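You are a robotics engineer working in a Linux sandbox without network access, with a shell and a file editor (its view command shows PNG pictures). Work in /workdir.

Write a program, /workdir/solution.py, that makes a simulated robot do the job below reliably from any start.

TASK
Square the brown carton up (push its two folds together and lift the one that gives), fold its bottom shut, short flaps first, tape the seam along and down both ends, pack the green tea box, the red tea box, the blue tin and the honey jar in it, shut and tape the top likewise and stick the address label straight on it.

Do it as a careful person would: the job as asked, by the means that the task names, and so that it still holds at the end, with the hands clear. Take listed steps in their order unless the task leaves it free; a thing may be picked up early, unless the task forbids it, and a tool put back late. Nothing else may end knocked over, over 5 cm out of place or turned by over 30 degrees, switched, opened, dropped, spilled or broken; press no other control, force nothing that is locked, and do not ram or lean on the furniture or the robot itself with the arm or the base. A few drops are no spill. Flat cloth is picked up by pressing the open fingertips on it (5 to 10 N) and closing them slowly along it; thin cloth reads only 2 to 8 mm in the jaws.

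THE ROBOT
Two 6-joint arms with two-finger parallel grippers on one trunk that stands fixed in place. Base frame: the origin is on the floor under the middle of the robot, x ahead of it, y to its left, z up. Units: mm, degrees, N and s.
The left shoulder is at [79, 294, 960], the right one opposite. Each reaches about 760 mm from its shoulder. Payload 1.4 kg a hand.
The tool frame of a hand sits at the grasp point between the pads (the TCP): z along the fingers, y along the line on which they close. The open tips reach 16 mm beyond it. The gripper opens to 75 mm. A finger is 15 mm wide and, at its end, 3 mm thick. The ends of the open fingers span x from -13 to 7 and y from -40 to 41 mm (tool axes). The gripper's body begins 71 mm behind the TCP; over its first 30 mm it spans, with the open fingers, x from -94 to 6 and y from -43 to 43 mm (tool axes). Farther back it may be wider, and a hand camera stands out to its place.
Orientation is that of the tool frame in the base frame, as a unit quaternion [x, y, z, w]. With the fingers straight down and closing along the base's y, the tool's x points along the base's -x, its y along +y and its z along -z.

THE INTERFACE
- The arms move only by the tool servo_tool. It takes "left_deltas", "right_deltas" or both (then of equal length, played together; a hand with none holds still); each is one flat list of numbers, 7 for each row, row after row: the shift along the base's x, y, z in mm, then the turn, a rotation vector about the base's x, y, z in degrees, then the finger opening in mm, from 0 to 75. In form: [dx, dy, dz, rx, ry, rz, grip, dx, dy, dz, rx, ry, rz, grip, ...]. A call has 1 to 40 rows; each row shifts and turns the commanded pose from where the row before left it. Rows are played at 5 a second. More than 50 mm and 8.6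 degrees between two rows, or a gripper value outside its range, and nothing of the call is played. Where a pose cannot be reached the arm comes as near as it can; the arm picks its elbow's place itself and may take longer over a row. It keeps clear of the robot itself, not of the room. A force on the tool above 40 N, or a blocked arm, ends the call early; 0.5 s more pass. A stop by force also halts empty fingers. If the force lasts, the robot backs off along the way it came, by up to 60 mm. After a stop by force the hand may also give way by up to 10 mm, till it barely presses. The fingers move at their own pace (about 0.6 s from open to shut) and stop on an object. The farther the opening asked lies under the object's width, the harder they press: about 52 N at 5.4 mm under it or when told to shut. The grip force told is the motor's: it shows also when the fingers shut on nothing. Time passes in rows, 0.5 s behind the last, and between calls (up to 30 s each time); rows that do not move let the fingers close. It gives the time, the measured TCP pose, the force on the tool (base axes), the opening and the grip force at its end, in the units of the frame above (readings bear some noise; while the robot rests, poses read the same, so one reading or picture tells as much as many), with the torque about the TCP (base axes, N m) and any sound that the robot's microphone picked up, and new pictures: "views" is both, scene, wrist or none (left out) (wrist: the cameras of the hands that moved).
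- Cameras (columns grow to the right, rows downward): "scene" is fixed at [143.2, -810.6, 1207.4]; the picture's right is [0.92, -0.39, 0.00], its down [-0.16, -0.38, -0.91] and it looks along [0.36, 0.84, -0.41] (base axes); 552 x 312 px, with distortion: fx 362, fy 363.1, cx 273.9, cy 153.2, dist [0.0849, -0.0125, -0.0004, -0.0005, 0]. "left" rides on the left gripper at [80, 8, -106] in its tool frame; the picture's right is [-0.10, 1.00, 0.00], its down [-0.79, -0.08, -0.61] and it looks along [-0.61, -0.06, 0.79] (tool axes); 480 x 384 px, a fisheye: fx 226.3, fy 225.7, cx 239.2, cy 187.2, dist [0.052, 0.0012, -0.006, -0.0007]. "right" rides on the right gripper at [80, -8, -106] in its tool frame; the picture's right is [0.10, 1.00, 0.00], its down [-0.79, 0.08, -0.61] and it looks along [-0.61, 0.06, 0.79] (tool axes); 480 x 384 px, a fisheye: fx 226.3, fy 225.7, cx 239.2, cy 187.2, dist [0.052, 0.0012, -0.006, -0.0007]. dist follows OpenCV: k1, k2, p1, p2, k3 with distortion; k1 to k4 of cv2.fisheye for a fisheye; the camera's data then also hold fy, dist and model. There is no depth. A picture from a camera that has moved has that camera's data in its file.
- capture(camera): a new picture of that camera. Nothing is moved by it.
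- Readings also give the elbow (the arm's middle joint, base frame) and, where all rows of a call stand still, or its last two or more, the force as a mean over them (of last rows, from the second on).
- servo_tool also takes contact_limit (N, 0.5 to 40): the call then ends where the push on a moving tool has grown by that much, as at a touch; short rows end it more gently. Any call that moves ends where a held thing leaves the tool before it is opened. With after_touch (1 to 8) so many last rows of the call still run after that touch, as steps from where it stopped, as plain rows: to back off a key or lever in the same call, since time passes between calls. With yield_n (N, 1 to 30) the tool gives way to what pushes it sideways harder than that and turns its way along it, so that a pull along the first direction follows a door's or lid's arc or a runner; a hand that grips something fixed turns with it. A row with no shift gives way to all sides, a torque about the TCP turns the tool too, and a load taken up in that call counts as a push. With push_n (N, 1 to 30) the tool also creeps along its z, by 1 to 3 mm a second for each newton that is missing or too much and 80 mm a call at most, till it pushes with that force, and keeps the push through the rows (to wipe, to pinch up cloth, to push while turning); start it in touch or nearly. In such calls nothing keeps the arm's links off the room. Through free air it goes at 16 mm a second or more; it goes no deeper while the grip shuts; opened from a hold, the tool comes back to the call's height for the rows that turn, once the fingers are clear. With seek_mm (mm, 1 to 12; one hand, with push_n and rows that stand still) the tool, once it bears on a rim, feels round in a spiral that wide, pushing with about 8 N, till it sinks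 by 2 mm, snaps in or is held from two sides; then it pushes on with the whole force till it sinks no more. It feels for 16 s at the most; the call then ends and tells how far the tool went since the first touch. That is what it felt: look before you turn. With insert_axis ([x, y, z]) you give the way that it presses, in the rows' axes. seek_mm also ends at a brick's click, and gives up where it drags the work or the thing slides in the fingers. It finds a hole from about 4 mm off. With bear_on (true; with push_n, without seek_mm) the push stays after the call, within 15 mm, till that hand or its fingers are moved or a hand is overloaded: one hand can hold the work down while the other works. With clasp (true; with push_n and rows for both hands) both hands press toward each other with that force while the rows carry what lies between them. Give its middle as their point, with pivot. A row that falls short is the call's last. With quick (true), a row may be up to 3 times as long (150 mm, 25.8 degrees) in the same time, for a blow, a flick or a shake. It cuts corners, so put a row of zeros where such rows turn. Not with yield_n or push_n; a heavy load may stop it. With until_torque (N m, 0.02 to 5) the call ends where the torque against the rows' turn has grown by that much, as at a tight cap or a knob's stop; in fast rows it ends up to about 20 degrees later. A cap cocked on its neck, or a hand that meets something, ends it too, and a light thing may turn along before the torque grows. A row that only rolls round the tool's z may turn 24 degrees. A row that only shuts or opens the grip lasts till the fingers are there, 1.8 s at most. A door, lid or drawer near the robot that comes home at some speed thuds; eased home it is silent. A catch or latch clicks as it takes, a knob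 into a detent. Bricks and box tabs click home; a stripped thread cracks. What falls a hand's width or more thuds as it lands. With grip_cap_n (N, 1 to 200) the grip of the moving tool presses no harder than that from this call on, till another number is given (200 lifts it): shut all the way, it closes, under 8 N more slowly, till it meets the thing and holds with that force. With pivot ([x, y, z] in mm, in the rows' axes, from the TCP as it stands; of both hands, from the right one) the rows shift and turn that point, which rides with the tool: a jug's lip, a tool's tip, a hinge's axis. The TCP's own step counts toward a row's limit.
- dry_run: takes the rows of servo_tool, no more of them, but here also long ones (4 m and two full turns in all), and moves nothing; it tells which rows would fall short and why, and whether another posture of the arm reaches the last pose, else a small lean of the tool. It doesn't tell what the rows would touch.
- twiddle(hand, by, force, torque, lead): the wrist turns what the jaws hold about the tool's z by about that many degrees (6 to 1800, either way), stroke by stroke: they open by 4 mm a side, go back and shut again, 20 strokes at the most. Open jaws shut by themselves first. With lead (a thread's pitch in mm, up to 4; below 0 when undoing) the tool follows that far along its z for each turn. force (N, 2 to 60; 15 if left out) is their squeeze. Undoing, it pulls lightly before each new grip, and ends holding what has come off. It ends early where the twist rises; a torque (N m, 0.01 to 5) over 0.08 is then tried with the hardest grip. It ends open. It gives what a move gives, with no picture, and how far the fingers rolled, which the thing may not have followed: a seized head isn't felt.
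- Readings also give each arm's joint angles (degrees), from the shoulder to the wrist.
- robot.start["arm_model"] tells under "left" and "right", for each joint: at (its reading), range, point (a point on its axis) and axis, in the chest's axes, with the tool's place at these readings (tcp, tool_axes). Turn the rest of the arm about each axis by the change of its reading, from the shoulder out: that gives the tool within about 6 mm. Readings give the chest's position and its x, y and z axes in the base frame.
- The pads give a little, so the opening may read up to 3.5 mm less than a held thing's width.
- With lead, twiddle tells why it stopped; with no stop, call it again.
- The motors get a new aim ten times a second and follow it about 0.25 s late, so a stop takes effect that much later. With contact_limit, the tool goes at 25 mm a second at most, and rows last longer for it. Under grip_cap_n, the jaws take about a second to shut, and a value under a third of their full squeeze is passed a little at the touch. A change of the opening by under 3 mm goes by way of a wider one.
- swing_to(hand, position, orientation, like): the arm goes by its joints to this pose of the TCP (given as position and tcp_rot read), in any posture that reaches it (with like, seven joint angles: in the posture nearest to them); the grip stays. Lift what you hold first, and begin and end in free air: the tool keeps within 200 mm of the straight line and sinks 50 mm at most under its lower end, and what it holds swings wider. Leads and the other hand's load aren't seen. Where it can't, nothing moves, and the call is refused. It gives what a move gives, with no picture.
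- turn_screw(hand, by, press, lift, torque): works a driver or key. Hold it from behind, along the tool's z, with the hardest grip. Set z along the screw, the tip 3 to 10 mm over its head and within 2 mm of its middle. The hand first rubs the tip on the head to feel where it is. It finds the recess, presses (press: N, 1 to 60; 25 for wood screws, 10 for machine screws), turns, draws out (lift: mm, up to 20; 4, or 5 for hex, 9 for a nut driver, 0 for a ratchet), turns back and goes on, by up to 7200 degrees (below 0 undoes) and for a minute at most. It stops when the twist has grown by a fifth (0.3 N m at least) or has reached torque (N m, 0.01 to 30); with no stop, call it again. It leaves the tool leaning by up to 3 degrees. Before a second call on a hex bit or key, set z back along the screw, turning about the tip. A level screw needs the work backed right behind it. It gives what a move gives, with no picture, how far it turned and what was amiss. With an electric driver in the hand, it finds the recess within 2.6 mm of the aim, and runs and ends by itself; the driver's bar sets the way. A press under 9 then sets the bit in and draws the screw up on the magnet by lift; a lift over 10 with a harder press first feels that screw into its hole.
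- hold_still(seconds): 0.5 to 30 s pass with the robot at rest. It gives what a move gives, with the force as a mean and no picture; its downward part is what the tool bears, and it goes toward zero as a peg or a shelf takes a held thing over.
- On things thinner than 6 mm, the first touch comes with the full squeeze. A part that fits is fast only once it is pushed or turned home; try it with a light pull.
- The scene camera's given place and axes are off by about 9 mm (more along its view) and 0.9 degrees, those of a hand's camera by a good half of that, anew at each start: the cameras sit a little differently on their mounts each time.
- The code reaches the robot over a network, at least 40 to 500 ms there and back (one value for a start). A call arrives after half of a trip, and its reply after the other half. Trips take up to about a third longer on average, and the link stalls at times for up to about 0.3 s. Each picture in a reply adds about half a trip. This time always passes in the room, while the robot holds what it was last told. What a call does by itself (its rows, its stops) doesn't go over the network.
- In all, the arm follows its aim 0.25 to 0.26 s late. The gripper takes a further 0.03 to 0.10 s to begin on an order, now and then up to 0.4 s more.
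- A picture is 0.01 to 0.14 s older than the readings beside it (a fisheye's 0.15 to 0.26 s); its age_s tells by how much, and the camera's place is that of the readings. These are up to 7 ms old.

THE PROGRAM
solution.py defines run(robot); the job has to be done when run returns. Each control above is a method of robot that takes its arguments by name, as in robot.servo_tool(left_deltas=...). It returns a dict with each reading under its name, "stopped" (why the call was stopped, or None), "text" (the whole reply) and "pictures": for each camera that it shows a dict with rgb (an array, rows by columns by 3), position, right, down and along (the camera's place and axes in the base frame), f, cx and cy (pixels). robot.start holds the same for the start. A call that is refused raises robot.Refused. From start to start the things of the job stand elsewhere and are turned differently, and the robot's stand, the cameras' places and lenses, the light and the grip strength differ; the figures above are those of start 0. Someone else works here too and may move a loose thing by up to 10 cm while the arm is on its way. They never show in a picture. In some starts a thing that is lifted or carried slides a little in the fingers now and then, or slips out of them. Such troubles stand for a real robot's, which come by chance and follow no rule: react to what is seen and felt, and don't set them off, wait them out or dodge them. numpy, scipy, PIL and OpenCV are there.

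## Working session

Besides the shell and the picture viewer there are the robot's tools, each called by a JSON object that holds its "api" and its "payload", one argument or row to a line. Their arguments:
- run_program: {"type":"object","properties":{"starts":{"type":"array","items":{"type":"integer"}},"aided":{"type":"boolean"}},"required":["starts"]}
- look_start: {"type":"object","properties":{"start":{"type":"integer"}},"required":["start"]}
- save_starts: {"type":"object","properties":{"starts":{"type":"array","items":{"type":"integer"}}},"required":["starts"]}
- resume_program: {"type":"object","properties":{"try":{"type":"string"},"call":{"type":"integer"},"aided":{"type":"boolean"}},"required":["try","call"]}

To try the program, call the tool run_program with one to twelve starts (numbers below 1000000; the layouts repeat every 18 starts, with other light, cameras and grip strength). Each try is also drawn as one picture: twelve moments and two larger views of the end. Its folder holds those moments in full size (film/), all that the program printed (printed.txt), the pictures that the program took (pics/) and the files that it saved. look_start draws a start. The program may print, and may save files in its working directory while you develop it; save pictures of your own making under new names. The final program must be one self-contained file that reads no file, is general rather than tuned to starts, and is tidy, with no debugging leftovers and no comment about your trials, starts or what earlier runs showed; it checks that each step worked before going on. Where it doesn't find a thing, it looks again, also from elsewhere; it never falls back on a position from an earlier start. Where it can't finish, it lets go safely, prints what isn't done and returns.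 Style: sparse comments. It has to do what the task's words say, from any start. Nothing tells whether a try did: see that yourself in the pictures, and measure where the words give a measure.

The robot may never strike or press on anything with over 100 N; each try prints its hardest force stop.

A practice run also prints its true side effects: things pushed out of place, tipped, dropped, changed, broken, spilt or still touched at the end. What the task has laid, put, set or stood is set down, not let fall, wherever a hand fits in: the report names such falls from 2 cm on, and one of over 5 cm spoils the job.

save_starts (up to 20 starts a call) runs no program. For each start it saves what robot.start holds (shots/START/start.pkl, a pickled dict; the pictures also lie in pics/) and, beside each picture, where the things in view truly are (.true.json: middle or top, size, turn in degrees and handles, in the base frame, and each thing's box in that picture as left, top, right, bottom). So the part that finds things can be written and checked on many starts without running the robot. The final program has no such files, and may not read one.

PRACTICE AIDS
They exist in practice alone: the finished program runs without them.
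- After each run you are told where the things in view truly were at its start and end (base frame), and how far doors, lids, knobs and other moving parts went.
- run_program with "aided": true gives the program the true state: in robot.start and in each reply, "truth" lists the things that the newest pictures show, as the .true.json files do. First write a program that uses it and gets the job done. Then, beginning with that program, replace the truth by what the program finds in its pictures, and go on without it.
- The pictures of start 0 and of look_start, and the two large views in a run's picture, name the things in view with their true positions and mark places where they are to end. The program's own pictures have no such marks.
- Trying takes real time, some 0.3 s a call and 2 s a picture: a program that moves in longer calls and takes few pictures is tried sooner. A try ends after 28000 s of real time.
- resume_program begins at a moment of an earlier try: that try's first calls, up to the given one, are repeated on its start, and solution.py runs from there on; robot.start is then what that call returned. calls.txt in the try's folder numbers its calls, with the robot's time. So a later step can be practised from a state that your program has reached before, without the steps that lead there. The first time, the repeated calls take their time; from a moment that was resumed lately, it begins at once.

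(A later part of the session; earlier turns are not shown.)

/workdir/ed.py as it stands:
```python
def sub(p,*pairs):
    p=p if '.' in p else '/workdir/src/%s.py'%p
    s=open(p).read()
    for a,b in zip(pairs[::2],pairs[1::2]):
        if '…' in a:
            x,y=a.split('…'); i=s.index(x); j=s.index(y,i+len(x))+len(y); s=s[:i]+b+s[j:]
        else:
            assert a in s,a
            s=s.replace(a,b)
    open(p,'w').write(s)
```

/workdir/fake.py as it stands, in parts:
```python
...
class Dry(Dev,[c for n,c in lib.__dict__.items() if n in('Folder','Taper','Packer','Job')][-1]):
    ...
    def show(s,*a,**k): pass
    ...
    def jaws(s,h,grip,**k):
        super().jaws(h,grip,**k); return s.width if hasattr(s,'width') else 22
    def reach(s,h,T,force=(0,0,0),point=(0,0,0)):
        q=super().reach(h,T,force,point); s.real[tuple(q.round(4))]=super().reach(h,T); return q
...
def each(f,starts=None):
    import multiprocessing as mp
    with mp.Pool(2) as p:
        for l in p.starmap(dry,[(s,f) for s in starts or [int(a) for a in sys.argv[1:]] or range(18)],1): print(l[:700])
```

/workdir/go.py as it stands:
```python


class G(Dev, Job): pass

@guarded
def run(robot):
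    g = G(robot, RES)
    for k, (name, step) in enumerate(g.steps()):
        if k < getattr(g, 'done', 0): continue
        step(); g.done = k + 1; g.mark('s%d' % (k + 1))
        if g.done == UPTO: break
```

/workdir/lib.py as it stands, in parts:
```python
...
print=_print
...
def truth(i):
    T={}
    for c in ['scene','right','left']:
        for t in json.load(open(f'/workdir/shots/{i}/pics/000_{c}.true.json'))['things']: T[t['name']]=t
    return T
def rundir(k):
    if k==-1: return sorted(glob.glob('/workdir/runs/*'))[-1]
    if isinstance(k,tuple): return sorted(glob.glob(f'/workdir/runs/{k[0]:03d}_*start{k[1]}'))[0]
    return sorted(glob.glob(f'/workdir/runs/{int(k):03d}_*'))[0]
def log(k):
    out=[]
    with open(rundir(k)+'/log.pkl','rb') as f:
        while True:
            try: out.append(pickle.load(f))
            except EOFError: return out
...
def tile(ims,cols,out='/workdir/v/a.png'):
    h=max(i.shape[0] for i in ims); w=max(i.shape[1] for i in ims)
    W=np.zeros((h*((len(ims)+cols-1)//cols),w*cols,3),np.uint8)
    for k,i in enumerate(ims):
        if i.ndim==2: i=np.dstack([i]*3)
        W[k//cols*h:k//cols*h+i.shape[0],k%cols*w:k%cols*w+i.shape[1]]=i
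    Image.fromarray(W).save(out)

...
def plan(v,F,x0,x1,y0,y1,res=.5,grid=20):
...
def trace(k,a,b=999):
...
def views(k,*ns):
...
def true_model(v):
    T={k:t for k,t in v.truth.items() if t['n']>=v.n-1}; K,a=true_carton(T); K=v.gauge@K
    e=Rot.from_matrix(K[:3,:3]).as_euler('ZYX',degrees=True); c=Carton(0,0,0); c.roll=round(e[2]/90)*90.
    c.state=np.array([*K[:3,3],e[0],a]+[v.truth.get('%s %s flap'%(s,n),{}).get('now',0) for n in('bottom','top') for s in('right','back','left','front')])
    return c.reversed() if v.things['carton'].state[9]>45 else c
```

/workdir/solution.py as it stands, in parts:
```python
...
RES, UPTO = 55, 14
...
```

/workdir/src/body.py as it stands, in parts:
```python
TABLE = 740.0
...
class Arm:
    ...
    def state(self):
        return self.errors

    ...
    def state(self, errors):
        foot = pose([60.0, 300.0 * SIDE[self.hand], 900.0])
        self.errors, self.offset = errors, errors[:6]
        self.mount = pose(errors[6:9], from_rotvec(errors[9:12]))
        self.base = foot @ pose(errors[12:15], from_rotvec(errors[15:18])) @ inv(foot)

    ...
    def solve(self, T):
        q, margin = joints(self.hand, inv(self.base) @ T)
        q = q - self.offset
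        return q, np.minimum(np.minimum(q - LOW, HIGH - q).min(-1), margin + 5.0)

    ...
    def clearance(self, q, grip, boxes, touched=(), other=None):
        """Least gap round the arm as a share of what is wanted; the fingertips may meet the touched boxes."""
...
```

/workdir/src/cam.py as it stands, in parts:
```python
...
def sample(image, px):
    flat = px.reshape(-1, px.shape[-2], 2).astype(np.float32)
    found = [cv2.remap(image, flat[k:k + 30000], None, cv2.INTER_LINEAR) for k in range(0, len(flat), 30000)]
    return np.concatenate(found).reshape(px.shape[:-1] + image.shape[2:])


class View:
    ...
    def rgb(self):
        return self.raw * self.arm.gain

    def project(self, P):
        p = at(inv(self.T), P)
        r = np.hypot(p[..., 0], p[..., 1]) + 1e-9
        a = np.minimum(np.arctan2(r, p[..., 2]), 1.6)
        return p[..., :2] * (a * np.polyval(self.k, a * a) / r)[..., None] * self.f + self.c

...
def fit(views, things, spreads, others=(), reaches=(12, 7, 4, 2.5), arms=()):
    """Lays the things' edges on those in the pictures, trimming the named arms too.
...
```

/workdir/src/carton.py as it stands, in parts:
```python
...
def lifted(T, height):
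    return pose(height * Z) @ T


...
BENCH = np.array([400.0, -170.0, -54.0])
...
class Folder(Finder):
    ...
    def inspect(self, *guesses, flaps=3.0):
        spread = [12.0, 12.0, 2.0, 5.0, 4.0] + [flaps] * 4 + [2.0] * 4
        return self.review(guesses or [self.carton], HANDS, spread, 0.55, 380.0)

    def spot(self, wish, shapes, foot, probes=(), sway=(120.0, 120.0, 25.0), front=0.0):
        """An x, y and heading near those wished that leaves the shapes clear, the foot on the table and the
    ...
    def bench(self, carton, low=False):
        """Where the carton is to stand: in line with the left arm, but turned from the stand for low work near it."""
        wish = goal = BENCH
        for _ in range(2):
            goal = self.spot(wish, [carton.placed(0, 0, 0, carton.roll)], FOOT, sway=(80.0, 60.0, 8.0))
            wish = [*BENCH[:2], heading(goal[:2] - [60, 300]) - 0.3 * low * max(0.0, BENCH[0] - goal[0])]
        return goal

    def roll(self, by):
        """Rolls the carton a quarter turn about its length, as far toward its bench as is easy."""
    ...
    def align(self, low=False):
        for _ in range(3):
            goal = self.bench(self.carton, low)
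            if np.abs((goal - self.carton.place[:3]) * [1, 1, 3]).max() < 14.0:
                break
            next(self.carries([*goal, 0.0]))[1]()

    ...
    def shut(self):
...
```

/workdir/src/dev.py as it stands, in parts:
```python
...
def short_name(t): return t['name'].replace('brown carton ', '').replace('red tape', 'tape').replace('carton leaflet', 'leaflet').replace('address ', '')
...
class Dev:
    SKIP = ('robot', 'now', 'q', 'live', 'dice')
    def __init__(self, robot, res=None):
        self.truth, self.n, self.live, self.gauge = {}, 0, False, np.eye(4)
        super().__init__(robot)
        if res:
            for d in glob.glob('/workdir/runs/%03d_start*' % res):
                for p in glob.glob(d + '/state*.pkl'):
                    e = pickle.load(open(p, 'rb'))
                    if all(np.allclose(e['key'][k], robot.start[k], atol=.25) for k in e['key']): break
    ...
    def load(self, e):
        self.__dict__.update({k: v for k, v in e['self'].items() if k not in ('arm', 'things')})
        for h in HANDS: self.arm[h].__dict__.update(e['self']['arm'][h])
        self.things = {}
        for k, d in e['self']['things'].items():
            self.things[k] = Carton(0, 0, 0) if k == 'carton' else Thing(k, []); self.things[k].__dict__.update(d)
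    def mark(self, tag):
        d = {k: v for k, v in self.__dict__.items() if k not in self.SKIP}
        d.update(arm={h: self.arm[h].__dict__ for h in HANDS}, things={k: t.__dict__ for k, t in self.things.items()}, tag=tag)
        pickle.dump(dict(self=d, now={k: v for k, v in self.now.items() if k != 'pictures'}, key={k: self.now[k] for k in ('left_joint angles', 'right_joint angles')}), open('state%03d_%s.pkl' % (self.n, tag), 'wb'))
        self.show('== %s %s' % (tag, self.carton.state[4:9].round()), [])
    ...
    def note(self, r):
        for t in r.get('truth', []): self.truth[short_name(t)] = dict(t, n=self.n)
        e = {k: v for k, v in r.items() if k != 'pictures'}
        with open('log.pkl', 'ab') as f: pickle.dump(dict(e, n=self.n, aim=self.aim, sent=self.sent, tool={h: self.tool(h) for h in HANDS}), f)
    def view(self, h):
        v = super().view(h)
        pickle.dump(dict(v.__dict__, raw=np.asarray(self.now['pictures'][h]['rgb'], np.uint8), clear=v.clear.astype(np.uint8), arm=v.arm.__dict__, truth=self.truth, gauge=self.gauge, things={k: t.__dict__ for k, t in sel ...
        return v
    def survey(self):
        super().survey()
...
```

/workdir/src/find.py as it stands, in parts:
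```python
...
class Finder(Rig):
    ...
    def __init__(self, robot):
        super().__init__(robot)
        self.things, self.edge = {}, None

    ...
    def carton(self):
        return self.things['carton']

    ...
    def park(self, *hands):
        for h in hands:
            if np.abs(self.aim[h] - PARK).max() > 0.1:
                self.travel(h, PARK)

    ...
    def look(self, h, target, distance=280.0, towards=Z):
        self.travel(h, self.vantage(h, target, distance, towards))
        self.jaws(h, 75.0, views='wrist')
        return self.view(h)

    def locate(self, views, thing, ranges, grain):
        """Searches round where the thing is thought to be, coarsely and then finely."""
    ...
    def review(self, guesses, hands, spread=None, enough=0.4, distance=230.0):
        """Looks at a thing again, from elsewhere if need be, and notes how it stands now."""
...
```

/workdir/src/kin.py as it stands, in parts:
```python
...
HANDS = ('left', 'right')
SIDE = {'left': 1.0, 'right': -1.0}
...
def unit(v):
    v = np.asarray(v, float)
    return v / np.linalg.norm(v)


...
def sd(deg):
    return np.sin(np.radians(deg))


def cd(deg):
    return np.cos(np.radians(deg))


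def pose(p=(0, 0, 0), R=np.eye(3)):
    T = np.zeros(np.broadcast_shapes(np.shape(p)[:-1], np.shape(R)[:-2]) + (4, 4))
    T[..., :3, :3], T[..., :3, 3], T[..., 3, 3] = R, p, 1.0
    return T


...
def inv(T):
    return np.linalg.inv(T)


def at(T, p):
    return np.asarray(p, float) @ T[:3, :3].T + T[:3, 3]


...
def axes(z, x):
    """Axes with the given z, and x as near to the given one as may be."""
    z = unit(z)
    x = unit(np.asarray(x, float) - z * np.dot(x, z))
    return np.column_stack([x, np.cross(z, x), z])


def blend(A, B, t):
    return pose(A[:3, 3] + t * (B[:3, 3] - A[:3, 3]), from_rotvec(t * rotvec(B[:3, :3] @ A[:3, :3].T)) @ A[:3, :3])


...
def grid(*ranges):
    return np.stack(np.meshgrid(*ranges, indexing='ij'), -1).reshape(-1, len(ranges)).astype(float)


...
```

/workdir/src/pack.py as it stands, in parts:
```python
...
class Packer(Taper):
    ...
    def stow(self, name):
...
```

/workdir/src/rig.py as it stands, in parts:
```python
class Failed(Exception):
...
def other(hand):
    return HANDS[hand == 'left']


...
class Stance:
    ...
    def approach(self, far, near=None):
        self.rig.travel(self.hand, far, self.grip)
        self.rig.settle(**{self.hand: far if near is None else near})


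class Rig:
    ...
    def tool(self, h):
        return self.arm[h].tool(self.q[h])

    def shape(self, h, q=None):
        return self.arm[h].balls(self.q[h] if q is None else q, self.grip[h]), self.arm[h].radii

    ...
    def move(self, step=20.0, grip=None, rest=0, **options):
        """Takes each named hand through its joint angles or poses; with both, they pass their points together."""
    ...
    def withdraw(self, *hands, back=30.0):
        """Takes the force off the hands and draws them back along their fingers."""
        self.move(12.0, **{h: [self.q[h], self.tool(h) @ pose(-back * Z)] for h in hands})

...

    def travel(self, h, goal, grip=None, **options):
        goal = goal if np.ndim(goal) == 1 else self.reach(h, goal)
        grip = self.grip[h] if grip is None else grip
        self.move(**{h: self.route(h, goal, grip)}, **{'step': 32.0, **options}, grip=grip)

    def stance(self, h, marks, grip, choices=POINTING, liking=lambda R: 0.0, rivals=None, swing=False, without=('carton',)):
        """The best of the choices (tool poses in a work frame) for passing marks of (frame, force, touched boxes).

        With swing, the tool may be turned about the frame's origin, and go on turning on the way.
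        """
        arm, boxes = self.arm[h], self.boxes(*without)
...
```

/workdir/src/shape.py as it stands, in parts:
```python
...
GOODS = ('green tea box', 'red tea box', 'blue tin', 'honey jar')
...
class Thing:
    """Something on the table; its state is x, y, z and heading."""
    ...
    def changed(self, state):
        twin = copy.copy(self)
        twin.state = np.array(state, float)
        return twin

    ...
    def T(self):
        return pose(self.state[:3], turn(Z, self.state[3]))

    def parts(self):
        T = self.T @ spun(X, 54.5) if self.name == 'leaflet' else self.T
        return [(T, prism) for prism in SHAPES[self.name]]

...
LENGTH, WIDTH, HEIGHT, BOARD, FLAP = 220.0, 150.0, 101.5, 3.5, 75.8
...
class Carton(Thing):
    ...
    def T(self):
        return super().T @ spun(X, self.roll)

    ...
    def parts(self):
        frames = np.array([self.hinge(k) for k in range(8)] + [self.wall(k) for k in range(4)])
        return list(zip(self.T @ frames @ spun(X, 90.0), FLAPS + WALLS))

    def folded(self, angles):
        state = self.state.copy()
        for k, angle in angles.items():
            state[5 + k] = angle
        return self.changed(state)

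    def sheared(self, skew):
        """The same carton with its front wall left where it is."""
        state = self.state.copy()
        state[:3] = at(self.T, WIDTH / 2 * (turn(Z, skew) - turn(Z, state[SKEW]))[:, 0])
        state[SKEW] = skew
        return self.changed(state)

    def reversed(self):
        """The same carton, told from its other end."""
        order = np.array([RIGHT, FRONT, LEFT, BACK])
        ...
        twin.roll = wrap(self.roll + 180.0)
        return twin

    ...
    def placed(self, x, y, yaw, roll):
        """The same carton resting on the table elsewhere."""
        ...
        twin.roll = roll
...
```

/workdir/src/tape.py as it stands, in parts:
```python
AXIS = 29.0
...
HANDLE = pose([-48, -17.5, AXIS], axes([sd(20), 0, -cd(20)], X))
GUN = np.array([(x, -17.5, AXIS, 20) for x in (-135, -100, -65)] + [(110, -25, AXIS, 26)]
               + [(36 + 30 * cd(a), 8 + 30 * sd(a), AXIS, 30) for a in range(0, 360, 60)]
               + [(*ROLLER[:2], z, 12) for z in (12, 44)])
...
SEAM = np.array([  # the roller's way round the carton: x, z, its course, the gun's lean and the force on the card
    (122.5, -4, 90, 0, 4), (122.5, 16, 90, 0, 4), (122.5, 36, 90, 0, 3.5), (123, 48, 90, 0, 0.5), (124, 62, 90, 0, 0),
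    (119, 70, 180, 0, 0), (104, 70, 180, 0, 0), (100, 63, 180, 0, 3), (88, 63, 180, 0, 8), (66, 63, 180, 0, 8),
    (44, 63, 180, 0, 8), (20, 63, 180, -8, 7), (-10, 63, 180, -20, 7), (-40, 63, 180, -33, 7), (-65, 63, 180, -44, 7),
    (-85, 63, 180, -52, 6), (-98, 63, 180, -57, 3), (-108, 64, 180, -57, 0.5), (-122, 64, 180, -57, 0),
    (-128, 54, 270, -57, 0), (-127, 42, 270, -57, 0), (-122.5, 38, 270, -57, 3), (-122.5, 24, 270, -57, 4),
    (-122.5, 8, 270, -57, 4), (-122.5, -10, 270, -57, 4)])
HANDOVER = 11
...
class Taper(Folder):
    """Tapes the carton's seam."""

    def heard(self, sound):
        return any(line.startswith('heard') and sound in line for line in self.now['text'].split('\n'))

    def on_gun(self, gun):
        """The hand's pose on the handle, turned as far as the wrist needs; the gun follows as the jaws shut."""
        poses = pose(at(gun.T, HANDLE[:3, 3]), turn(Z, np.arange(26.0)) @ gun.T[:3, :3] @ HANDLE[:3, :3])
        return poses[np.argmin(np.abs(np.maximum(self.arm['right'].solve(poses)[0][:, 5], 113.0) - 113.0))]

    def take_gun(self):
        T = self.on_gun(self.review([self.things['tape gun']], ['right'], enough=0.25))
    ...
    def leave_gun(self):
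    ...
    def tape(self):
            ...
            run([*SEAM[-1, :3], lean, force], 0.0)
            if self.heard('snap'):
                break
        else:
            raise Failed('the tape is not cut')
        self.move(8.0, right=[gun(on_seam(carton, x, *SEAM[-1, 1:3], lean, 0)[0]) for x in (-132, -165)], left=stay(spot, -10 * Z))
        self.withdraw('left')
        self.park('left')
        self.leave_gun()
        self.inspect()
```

View /workdir/v/a.png

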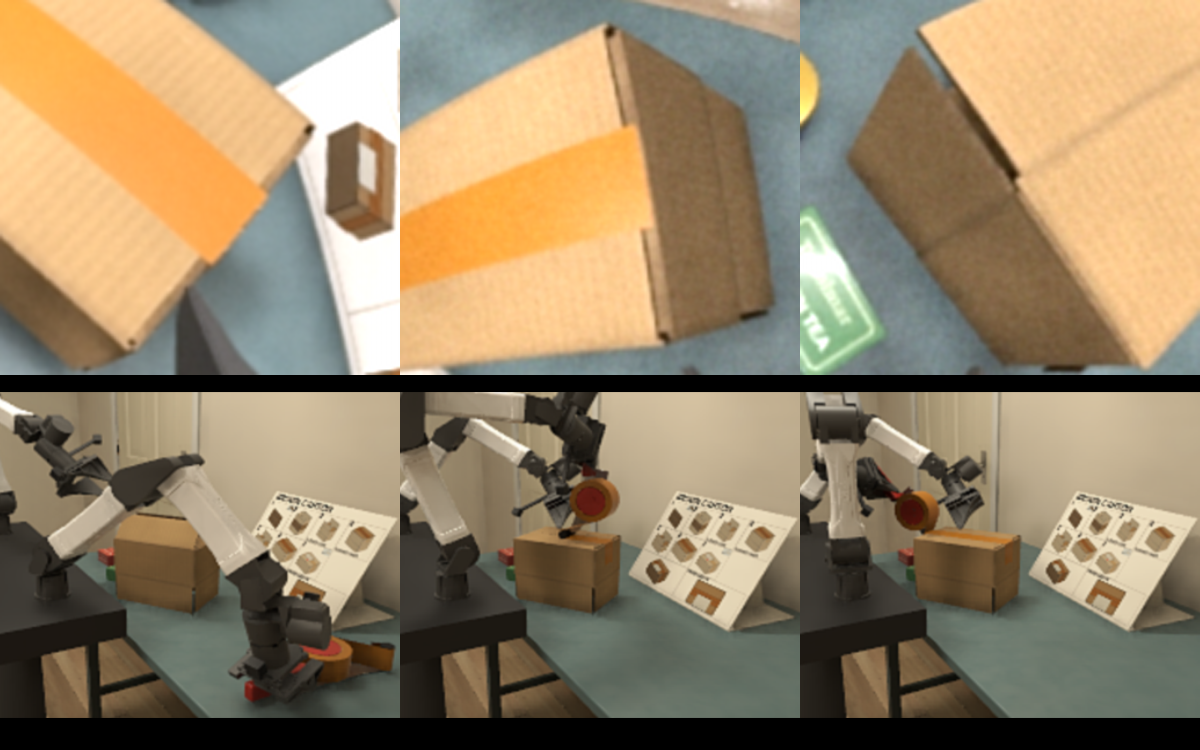

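```bash
cd /workdir && python3 -c "
from lib import *
V={v.n:v for v in views(56)}; tile([np.clip(V[n].rgb*1.3,0,255)[:220,90:390] for n in (224,237,361,363)],4)
for n in (224,237,252,276,315,338,363): trace(56,n,n)"
```

```text
224 595 l[-149 78 177] r[61 -108 136] C[407 -177 866] [-55 0 0] sk90 lb93
237 630 l[-172 169 0] r[90 152 172] C[406 -165 819] [-53 0 90] sk90 lb92
252 674 l[-163 7 -179] r[108 157 -153] C[403 -168 792] [-54 0 180] sk90 
276 742 l[-109 -70 -204] r[20 102 -221] C[403 -168 792] [-54 0 -180] sk90 
315 823 l[-109 -79 -203] r[25 78 -224] C[393 -175 792] [-54 0 -180] sk90 
338 874 l[-109 -69 -202] r[88 131 -184] C[393 -175 792] [-54 0 180] sk90 
363 931 l[-111 -79 -203] r[86 121 -184] C[384 -181 792] [-55 0 180] sk90 
```

View /workdir/v/a.png

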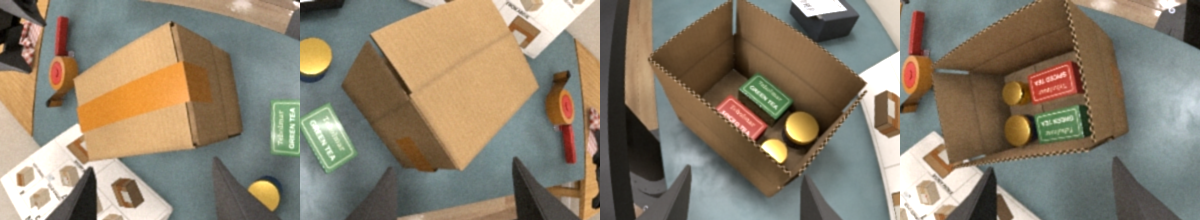

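```bash
cd /workdir && cat > t.py <<'E'
from ed import sub
sub('carton',"BENCH = np.array([400.0, -170.0, -54.0])","BENCH = np.array([412.0, -170.0, -54.0])",
"0.3 * low * max(0.0, BENCH[0] - goal[0])","low * np.clip(0.3 * (BENCH[0] + 5.0 - goal[0]), 0.0, 16.0)",
"    def align(self, low=False):","    def align(self):","self.bench(self.carton, low)","self.bench(self.carton, self.carton.closed)",
"    def shut(self):\n","    def shut(self):\n        self.align()\n",
"up = -12.0 * self.carton.closed","up = -12.0 * self.carton.reversed().closed")
sub('job',"        self.align(low=True)\n","        self.align()\n")
sub('tape',"run([*SEAM[-1, :3], lean, force], 0.0)","run([-128, *SEAM[-1, 1:3], lean, force], 0.0)","for x in (-132, -165)","for x in (-136, -165)")
sub('pack',"                self.things[name].state = …\n","                del self.things[name]\n")
E
python3 t.py; sed -i "s/    g = G(robot, RES)/    g = G(robot, RES)\n    if RES == 56: [g.things.pop(k) for k in GOODS]/" go.py; ./mk 56 14
```

```text
07:08:16
```

{"api": "resume_program", "payload": {
  "try": "056_start1",
  "call": 363,
  "aided": true
}}

```text
start 1: the program ran to its end; ended at 1414 s after 210 calls; force stops 0; side effects: none; picture: runs/057_start1/film.png
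truly, at the start (base frame, mm): brown carton middle [440.0, -215.0, 742.0], turned -95.0 degrees; green tea box middle [342.0, 27.0, 760.0], turned -152.0 degrees; brown carton inside top [395.0, -211.0, 818.0], turned -95.0 degrees; red tea box middle [365.0, 185.0, 760.0], turned -87.0 degrees; blue tin middle [459.0, 51.0, 760.0], turned 12.0 degrees; honey jar middle [484.0, 183.0, 760.0], turned 153.0 degrees; address label middle [583.0, 72.0, 815.0], turned -76.0 degrees; brown carton left bottom flap middle [358.0, -173.0, 748.0], turned to 0.0 degrees (shut 90.0, open 0.0); brown carton front bottom flap middle [351.0, -208.0, 742.0], turned to 0.0 degrees (shut 90.0, open 0.0); brown carton left wall middle [443.0, -180.0, 748.0], turned to 2.0 degrees (shut 90.0, open 0.0); brown carton back bottom flap middle [339.0, -357.0, 751.0], turned to 0.0 degrees (shut 90.0, open 0.0); brown carton left top flap middle [527.0, -187.0, 748.0], turned to 0.0 degrees (shut 90.0, open 0.0); brown carton back wall middle [428.0, -364.0, 751.0], turned to 178.0 degrees (shut 90.0, open 0.0); brown carton right bottom flap middle [340.0, -393.0, 744.0], turned to -0.0 degrees (shut 90.0, open 0.0); brown carton right wall middle [425.0, -400.0, 744.0], turned to 2.0 degrees (shut 90.0, open 0.0); brown carton back top flap middle [516.0, -372.0, 751.0], turned to 0.0 degrees (shut 90.0, open 0.0)
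truly, at the end (base frame, mm): brown carton middle [458.0, -132.0, 792.0], turned -59.0 degrees; address label middle [370.0, -180.0, 845.0], turned -149.0 degrees; brown carton right top flap middle [431.0, -235.0, 839.0], turned to 89.9 degrees (shut 90.0, open 0.0); brown carton back top flap middle [360.0, -192.0, 843.0], turned to 90.1 degrees (shut 90.0, open 0.0); brown carton right wall middle [451.0, -268.0, 792.0], turned to 89.8 degrees (shut 90.0, open 0.0); brown carton back wall middle [327.0, -212.0, 792.0], turned to 90.2 degrees (shut 90.0, open 0.0); red tape gun middle [422.0, -633.0, 769.0], turned 13.0 degrees; brown carton front top flap middle [426.0, -152.0, 843.0], turned to 90.2 degrees (shut 90.0, open 0.0); brown carton left top flap middle [354.0, -109.0, 837.0], turned to 92.7 degrees (shut 90.0, open 0.0); brown carton left wall middle [334.0, -77.0, 792.0], turned to 89.8 degrees (shut 90.0, open 0.0); carton leaflet middle [706.0, -317.0, 873.0], turned -94.0 degrees
truly, parts that move: brown carton left bottom flap turns from 90 (shut) to 0 (open) degrees: 0 at the start, 0 to 93.3 on the way, 89.7 at the end; brown carton front bottom flap turns from 90 (shut) to 0 (open) degrees: 0 at the start, 0 to 90.3 on the way, 90 at the end; brown carton left wall turns from 90 (shut) to 0 (open) degrees: 2 at the start, 2 to 90.3 on the way, 89.8 at the end; brown carton back bottom flap turns from 90 (shut) to 0 (open) degrees: 0 at the start, 0 to 90.3 on the way, 90 at the end; brown carton left top flap turns from 90 (shut) to 0 (open) degrees: 0 at the start, 0 to 153.7 on the way, 92.7 at the end; brown carton back wall turns from 90 (shut) to 0 (open) degrees: 178 at the start, 89.7 to 178 on the way, 90.2 at the end; brown carton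 right bottom flap turns from 90 (shut) to 0 (open) degrees: -0 at the start, -0 to 90 on the way, 89.7 at the end; brown carton right wall turns from 90 (shut) to 0 (open) degrees: 2 at the start, 2 to 90.3 on the way, 89.8 at the end
```

```bash
cd /workdir && ./last 120
```

```text
runs/057_start1 07:26:38
#417 t1050 ends [3.4 3.9] l[-55 -0 42] r[56 -0 47] dC[-1 -1 -1][0 0 0] lt106 lw90 rt91
#432 t1081 deep 3.4 r[-78 -3 -3] dC[-0 -0 -1][0 -0 0] lt153 lw90 rt48
#439 t1108 tucked [90.3 47.4 -1.8 95.1 -2.3] dC[-1 -0 -2][-0 0 0] lt93 lw90 rt48
#447 t1123 deep 3.3 r[57 20 38] dC[-1 0 -2][-0 -0 0] lt93 rt100 rw90
#454 t1148 twist 2.5 [-0.5 1.4 0.4] dC[-0 0 -2][0 0 0] bt79 lt93 lw90 rt101
#466 t1181 twist 2.5 [0.5 -0.4 -2.3] dC[-1 2 -2][-0 0 0] bt44 ft62 lt93 lw90 rt88
#473 t1196 == s11 [91 88 35 93 44] dC[0 -0 -1][-0 -0 0] bt44 ft35 lt93 lw90 rt86
#496 t1244 122 -4 [0 0 0] [-2 -1 -1] r dC[-0 -2 -1][-0 -0 0] bt90 ft90 lt93 lw90 rt90
#497 ['heard: snap, rip']
#497 t1245 122 16 [-0 0.1 -0.2] [-2 -1 1] r
#498 t1246 122 36 [0 -0.4 0.3] [-2 1 1]
#499 t1249 123 48 [0 -0.3 0.3] [-0 -2 -2]
#500 t1250 124 62 [0 -0.4 0.2] [-3 -2 -1]
#501 t1251 119 70 [-0.1 -0.6 0.2] [13 6 3]
#502 t1252 119 70 [0.4 -0.1 0 ] [2 1 -0]
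#503 t1253 104 70 [0.4 0.1 -0.2] [2 1 0]
#504 t1255 100 63 [0.5 0.2 -0.2] [-2 0 0] r
#505 t1257 88 63 [0.4 0.2 -0.2] [-10 -0 -2]
#506 t1258 66 63 [-0 0.4 -0.2] [-6 -1 -2] r
#507 t1260 44 63 [-0.3 0.4 -0.2] [-2 -2 -2] r
#514 t1273 20 63 [-0.4 0.3 -0.2] [6 -2 -2] r
#515 t1276 -10 63 [-0 0.1 -0.2] [3 -1 -2] r
#516 t1279 -40 63 [0.1 0 -0.2] [-1 0 -1] r
#517 t1282 -65 63 [0.1 -0 -0.2] [-0 1 -1] r
#518 t1284 -85 63 [0.1 0.1 -0.2] [2 0 -1] r
#519 t1286 -98 63 [0.4 0.4 -0.2] [5 -1 -0]
#520 t1287 -108 64 [0.8 0.7 -0.2] [3 -1 2]
#521 t1288 -122 64 [1 0.8 -0.2] [5 -1 3]
#522 t1289 -122 64 [1.3 1 0 ] [2 -2 -1]
#523 t1290 -128 54 [1.4 0.7 -0.2] [-2 2 0]
#524 t1291 -127 42 [1.3 0.9 -0.2] [2 -1 2]
#525 t1293 -122 38 [1.4 0.9 0 ] [6 -2 4] r
#526 t1294 -122 24 [1.4 0.7 0.5] [7 -2 3] r dC[0 -1 -1][-0 0 0] bt90 ft90 lt93 lw90 rt90
#527 t1296 -122 8 [1.4 0.4 0.7] [7 -1 3] r
#528 ['heard: snap, rip']
#528 t1297 -122 -10 [1.4 0.4 1 ] [8 0 1] r
#529 t1299 -128 -10 [1.4 0.5 1.1] [1 -0 -3]
#530 ['heard: snap']
#530 t1301 -128 -10 [1.4 0.5 1.1] [5 -7 -10]
#546 t1342 == s12 [91 90 90 90 90] dC[0 2 -3][-0 -0 0] bt90 ft90 lt93 lw90 rt90
nip -20.0 1.0 -14.0
#572 t1411 == s13 [91 90 90 90 90] dC[-0 1 -3][0 -0 0] bt90 ft90 lt93 rt90 rw90
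#573 t1414 == s14 [91 90 90 90 90]
```

```bash
cd /workdir && ls runs/057_start1/ runs/057_start1/film | tr '\n' ' '; python3 -c "
from lib import *
V={v.n:v for v in views(57)}; F=sorted(glob.glob(rundir(57)+'/film/*')); o=lambda f:np.array(Image.open(f).convert('RGB'))
print(o(F[-1]).shape)
z=lambda a,s:cv2.resize(a,None,fx=s,fy=s,interpolation=cv2.INTER_CUBIC).clip(0,255)
tile([z(V[n].rgb[:200,120:360]*1.3,2) for n in list(V)[-2:]]+[z(o(F[-1])[120:250,200:360]*1.3,3),o(rundir(57)+'/film.png')[600:,720:1200]],2)"
```

```text
runs/057_start1/: calls.txt film film.png log.pkl out.txt pics printed.txt solution.py state473_s11.pkl state546_s12.pkl state572_s13.pkl state573_s14.pkl view374r.pkl view376l.pkl view385r.pkl view387l.pkl view399r.pkl view401l.pkl view437r.pkl view439l.pkl view471l.pkl view473r.pkl view475r.pkl view477r.pkl view544r.pkl view546l.pkl view549l.pkl view551l.pkl  runs/057_start1/film: 00_436s.png 01_486s.png 02_539s.png 03_605s.png 04_684s.png 05_760s.png 06_846s.png 07_939s.png 08_1042s.png 09_1157s.png 10_1286s.png 11_1414s.png (400, 640, 3)
```

View /workdir/v/a.png

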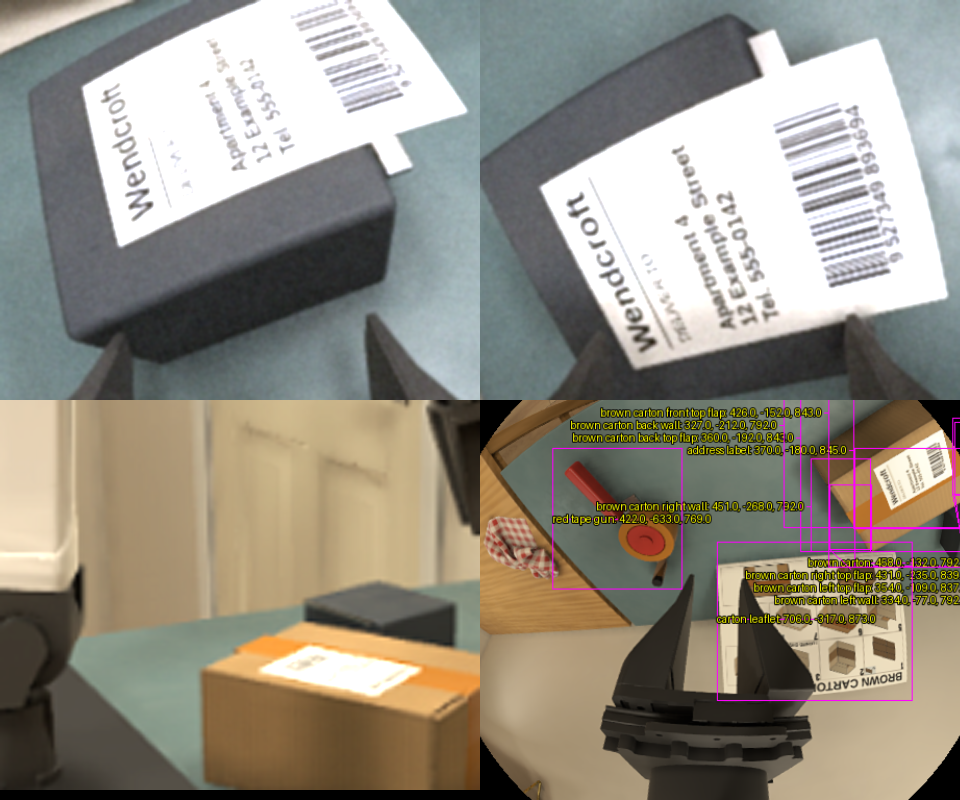

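```bash
cd /workdir && python3 -c "
from lib import *
V={v.n:v for v in views(57)}; F=sorted(glob.glob(rundir(57)+'/film/*')); o=lambda f:np.array(Image.open(f).convert('RGB'))
z=lambda a,s:cv2.resize(a,None,fx=s,fy=s,interpolation=cv2.INTER_CUBIC).clip(0,255)
tile([z(V[n].rgb[20:200,140:340]*1.5,2) for n in (544,546)]+[z(o(F[-1])[190:280,300:400]*1.5,4)],3)
for r in log(57):
    if 'snap' in r['text']: print(r['n'],[l for l in r['text'].split('\n') if 'heard' in l])"
```

```text
497 ['heard: snap, rip']
528 ['heard: snap, rip']
530 ['heard: snap']
```

View /workdir/v/a.png

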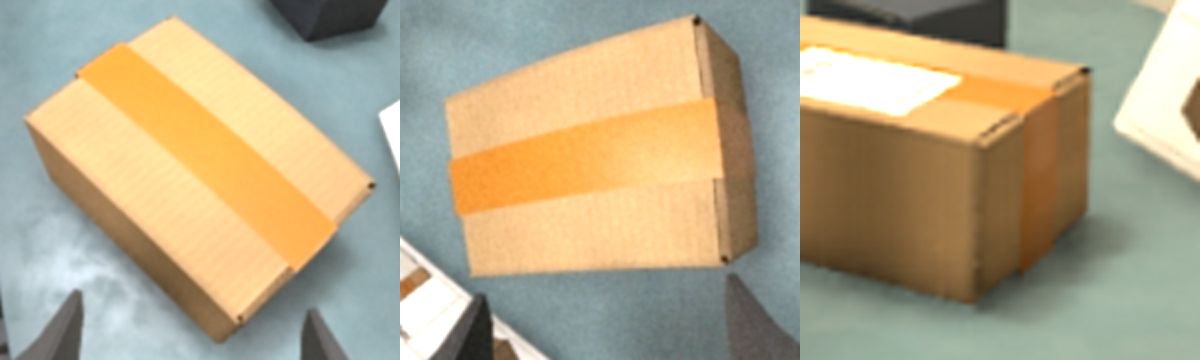

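```bash
cd /workdir && python3 -c "
from lib import *
A={v.n:v for v in views(56,224,237)}; V={v.n:v for v in views(57,546,387,376,401,544)}; ims=[]
for v in (A[224],A[237],V[546],V[401]):
    c=true_model(v); fit([v],[c],[[12,12,2,5,4]+[2]*8]); v.raw=v.raw*1.7
    ims.append(plan(v,c.T@pose([-113.5,0,0],axes(-X,-Y)),-70,70,-70,70,.5,20).clip(0,255))
tile(ims,4)
"; ls runs/057_start1/pics | head -3; python3 -c "
from lib import *
V=views(51); best=None
t=pickle.load(open(glob.glob(rundir(51)+'/state*')[0],'rb'))['self']['things']['leaflet']; L=Thing('leaflet',t['state']); T=L.parts()[0][0]
v=max(V,key=lambda v:sample(v.clear,v.project(at(T,grid(range(-200,201,40),range(0,320,40),[0])))).sum()/np.linalg.norm(v.T[:3,3]-at(T,[0,160,0])))
tile([plan(v,T,-215,215,-5,325,.6,0).clip(0,255)],1,'v/b.png')"
```

```text
421_left.json
421_left.png
433_right.json
```

View /workdir/v/a.png

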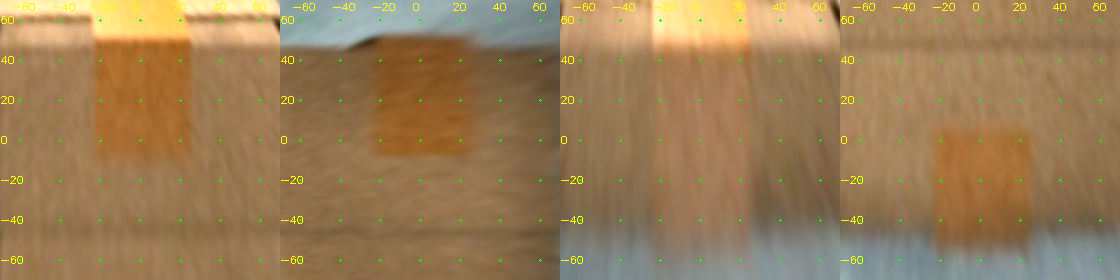

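View /workdir/v/b.png

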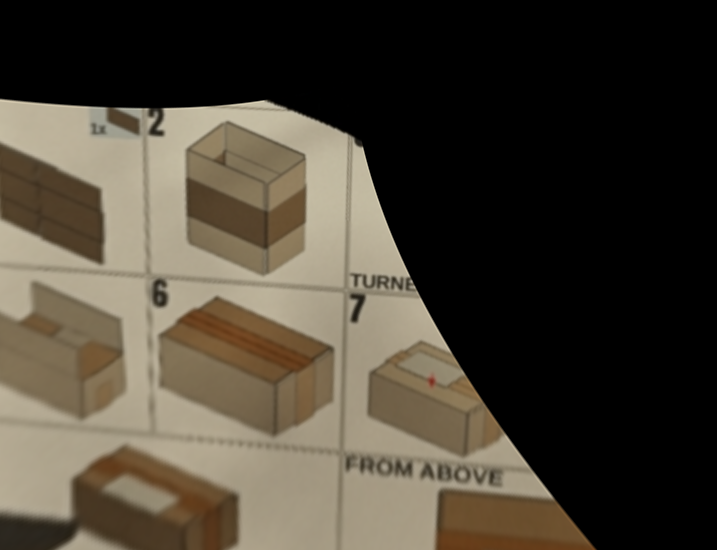

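```bash
cd /workdir && cat > t.py <<'E'
from ed import sub
sub('tape',"(122.5, -4, 90, 0, 4), (122.5, 16, 90, 0, 4)","(122.5, 7, 90, 0, 4), (122.5, 22, 90, 0, 4)",
"(-122.5, 24, 270, -57, 4),\n    (-122.5, 8, 270, -57, 4), (-122.5, -10, 270, -57, 4)])","(-122.5, 22, 270, -57, 4),\n    (-122.5, 4, 270, -57, 4)])",
"FLATS =","DRAGS = np.array([pose([x, -17.5, AXIS], axes([sd(t), 0, -cd(t)], -X)) for x in (-135, -110, -85) for t in range(20, 61, 5)])\nFLATS =",
"np.arange(26.0)","np.arange(16.0)",
"    def take_gun(self):…        self.travel(","""    def drag_gun(self, x, y, yaw):
        gun = self.things['tape gun']
        goal = gun.changed([x, y, TABLE, yaw])
        marks = [(lifted(T, up), 0 * Z, []) for T in (gun.T, goal.T) for up in (0, 45)]
        stance = self.stance('right', marks, 60, DRAGS, without=('tape gun',))
        stance.approach(stance(lifted(gun.T, 45.0)), stance(lifted(gun.T, 36.0)))
        self.move(10.0, right=stance(gun.T))
        self.jaws('right', 0.0)
        pull = 1.2 * unit(goal.state[:3] - gun.state[:3] + Z)
        self.move(6.0, right=[stance(blend(gun.T, goal.T, t), pull) for t in np.linspace(0, 1, 6)] + [stance(goal.T)])
        self.jaws('right', 60.0)
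        self.move(10.0, right=stance(lifted(goal.T, 45.0)))
        self.things['tape gun'] = goal
        self.review([goal, gun], ['right'], enough=0.25)

    def take_gun(self):
        gun = self.review([self.things['tape gun']], ['right'], enough=0.25)
        if self.arm['right'].solve(pose([0 * Z, 80 * Z]) @ self.on_gun(gun))[1].min() < 2.0:
            self.home = gun.state[[0, 1, 3]] if self.home is None else self.home
            plain = gun.changed([0, 0, TABLE, 0])
            probes = [('right', lifted(plain.T @ HANDLE, up), 60) for up in (0, 80)]
            self.drag_gun(*self.spot(gun.state[[0, 1, 3]], [plain], GUN[2:, :3], probes, (130.0, 130.0, 60.0)))
        T = self.on_gun(self.things['tape gun'])
        self.travel(""",
'''    """Tapes the carton's seam."""
''','''    """Tapes the carton's seam."""

    home = rest = None
''',
"""        self.leave_gun()
        self.inspect()
""",'''        self.leave_gun()

    def taped(self):
        """Whether the seam and both end walls are more deeply coloured than the card on either side."""
        views = [self.look(h, at(self.carton.T, [-70 * s, 0, 30]), 260.0, 0.9 * Z - s * self.carton.T[:3, 0]) for h, s in SIDE.items()]
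        carton = self.inspect()
        spots = np.vstack([grid((-113.5, 113.5), [0], (26, 38)), grid(range(-90, 91, 30), [0], [HEIGHT / 2 + BOARD])])
        facing = np.array([-X, -X, X, X] + [Z] * 7) @ carton.T[:3, :3].T
        P = at(carton.T, spots[:, None] + grid([0], (-9, -3, 3, 9, -55, -45, 45, 55), [0]))
        deeper = []
        for view in views:
            rgb = sample(view.rgb, view.project(P)) + 5.0
            depth = np.log(rgb[..., 0] / rgb[..., 2])
            deeper.append((depth[:, :4].min(1) - depth[:, 4:].mean(1)) * (((view.T[:3, 3] - P[:, 0]) * facing).sum(1) > 0))
        self.show('taped %s' % (100 * np.max(deeper, 0)).round(), [])
        return np.max(deeper, 0).min() > -9

    def seal(self):
        self.tape()
        if not self.taped():
            raise Failed('the tape does not run along the seam and down both ends')

    def tidy(self):
        if self.home is not None:
            self.review([self.things['tape gun']], ['right'], enough=0.25)
            self.drag_gun(*self.home)
        self.park(*HANDS)
''')
sub('find',"    def view(self, h):",'''    def travel(self, h, goal, grip=None, **options):
        """Moves the other hand out of the way first, if it is idle and in the way."""
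        goal, rest = goal if np.ndim(goal) == 1 else self.reach(h, goal), other(h)
        if self.aim[rest] is self.idle.get(rest):
            if self.arm[h].clearance(np.linspace(self.aim[h], goal, 12)[4:], 75.0, [], other=self.shape(rest)).min() < 4.0:
                self.idle = {}
                self.park(rest)
        super().travel(h, goal, grip, **options)

    def view(self, h):''',"self.things, self.edge = {}, None","self.things, self.edge, self.idle = {}, None, {}",
"""views='wrist')
        return self.view(h)
""","""views='wrist')
        self.idle[h] = self.aim[h]
        return self.view(h)
""")
sub('pack',"        print('nip'…\n","")
sub('dev',"    SKIP = ('robot', 'now', 'q', 'live', 'dice')","    SKIP = ('robot', 'now', 'q', 'live', 'dice')",
"        for t in r.get('truth', []): self.truth[short_name(t)] = dict(t, n=self.n)\n","""        for t in r.get('truth', []):
            k = short_name(t); old = self.truth.get(k)
            if k in (*GOODS, 'tape gun', 'label', 'label feeder', 'leaflet', 'brown carton'):
                h = min(HANDS, key=lambda h: np.linalg.norm(self.tool(h)[:3, 3] - t['centre'])); t = dict(t, inhand=at(inv(self.tool(h)), t['centre']), held=self.arm[h].weight > 0)
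                if old and np.linalg.norm(np.subtract(old['centre'], t['centre'])) > 8 and min(np.linalg.norm(x.get('inhand', 0)) for x in (t, old)) > (190 if 'brown' in k else 75): print('   #%d MOVED' % self.n, k, np.subtract(t['centre'], old['centre']).round())
                if old and t['held'] and old.get('held') and np.linalg.norm(old['inhand']) < 70 and 'brown' not in k and np.linalg.norm(t['inhand'] - old['inhand']) > 4.5: print('   #%d SLID' % self.n, k, old['inhand'].round(), t['inhand'].round())
            self.truth[k] = dict(t, n=self.n)
""")
E
python3 t.py; cat > src/job.py <<'E'


class Job(Packer):
    def upend(self):
        if self.carton.roll:
            self.roll(-90.0)

    def turn_over(self):
        while not self.carton.closed:
            self.roll(90.0)
            if self.carton.roll == 180.0:
                self.things['carton'] = self.carton.reversed()
        self.align()

    def steps(self):
        return ([('find the things', self.survey), ('square the carton', self.square), ('stand it on end', self.upend),
                 ('shut the bottom', self.shut), ('tape the bottom', self.seal), ('turn the carton over', self.turn_over)]
                + [(f'pack the {name}', lambda name=name: self.stow(name)) for name in GOODS]
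                + [('shut the top', self.shut), ('tape the top', self.seal), ('stick the label on', self.label),
                   ('put the tape gun back', self.tidy)])

    def let_go(self):
        """Frees both hands, puts the tape gun down and takes the arms clear."""
        self.move(12.0, **self.q)
        for h in HANDS:
            if 1.0 < self.now[h + '_opening'] < 16.0:
                self.jaws(h, 24.0)
            if self.arm[h].solve(self.tool(h) @ pose(-35 * Z))[1] > 0:
                self.withdraw(h, back=35.0)
        self.park('left')
        if self.rest is not None and 'tape gun' not in self.things:
            self.leave_gun()
        self.park('right')

    def attempt(self, step):
        for tries_left in (1, 0):
            try:
                return step()
            except (Failed, self.robot.Refused) as trouble:
                self.trouble(trouble)
                self.let_go()
                if not tries_left:
                    raise
                if self.edge is not None:
                    self.inspect(flaps=8.0)
E
cat > go.py <<'E'


class G(Dev, Job):
    def trouble(self, e):
        import traceback
        self.show('TROUBLE %s %s' % (str(e)[:120], ' '.join('%s:%d' % (t.name, t.lineno) for t in traceback.extract_tb(e.__traceback__)[1:])), [])

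@guarded
def run(robot):
    g = G(robot, RES)
    for k, (name, step) in enumerate(g.steps()):
        if k < getattr(g, 'done', 0): continue
        g.attempt(step); g.done = k + 1; g.mark('s%d' % (k + 1))
        if g.done == UPTO: break
E
cat > sum <<'E'
#!/bin/bash
# sum [run] : troubles of each start of a run
cd /workdir; r=${1:-$(ls runs | tail -1 | cut -c1-3)}; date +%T
for d in $(ls -dv runs/${r}_*); do echo "${d#runs/} $(grep == $d/out.txt | tail -1 | cut -d' ' -f1-4)"; grep -E "${2:-TROUBLE|EXC|MOVED|SLID|^#[0-9]+ \[}" $d/out.txt | grep -v "'heard: snap'" | sed 's/out of reach, approached as far as the arm can: row [0-9]*//' | cut -c1-${W:-210} | head -${H:-6}; done
E
chmod +x sum; cat > t2.py <<'E'
from fake import *
def f(g):
    g.things['carton']=g.carton.sheared(90).folded({0:88,2:88,1:45,3:45}).placed(400,-170,-55,0); a=g.things['tape gun'].state; g.take_gun(); g.leave_gun(); lib.print(g.home is not None,(g.things['tape gun'].state-a).round()); g.tidy()
each(f)
E
python3 t2.py | cut -d' ' -f1,4- | tr '\n' '|'
```

```text
0 False [-5. 4. 0. 7.]|1 False [-2. 5. 0. 6.]|2 False [ 0. 0. 0. -0.]|3 False [-6. 5. 0. 9.]|4 False [0. 0. 0. 0.]|5 True [-12. -12. 0. 26.]|6 False [-7. 9. 0. 13.]|7 False [-7. 9. 0. 13.]|8 False [-5. 6. 0. 9.]|9 False [0. 0. 0. 0.]|10 False [ 0. 0. 0. -0.]|11 True [-136. 58. 0. 24.]|12 False [-2. 3. 0. 4.]|13 False [0. 0. 0. 0.]|14 False [-2. 2. 0. 3.]|15 True [-29. -7. 0. 28.]|16 False [0. 0. 0. 0.]|17 True [-20. -14. 0. 36.]|
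```

```bash
cd /workdir; ./mk 0 14
```

```text
07:28:27
```

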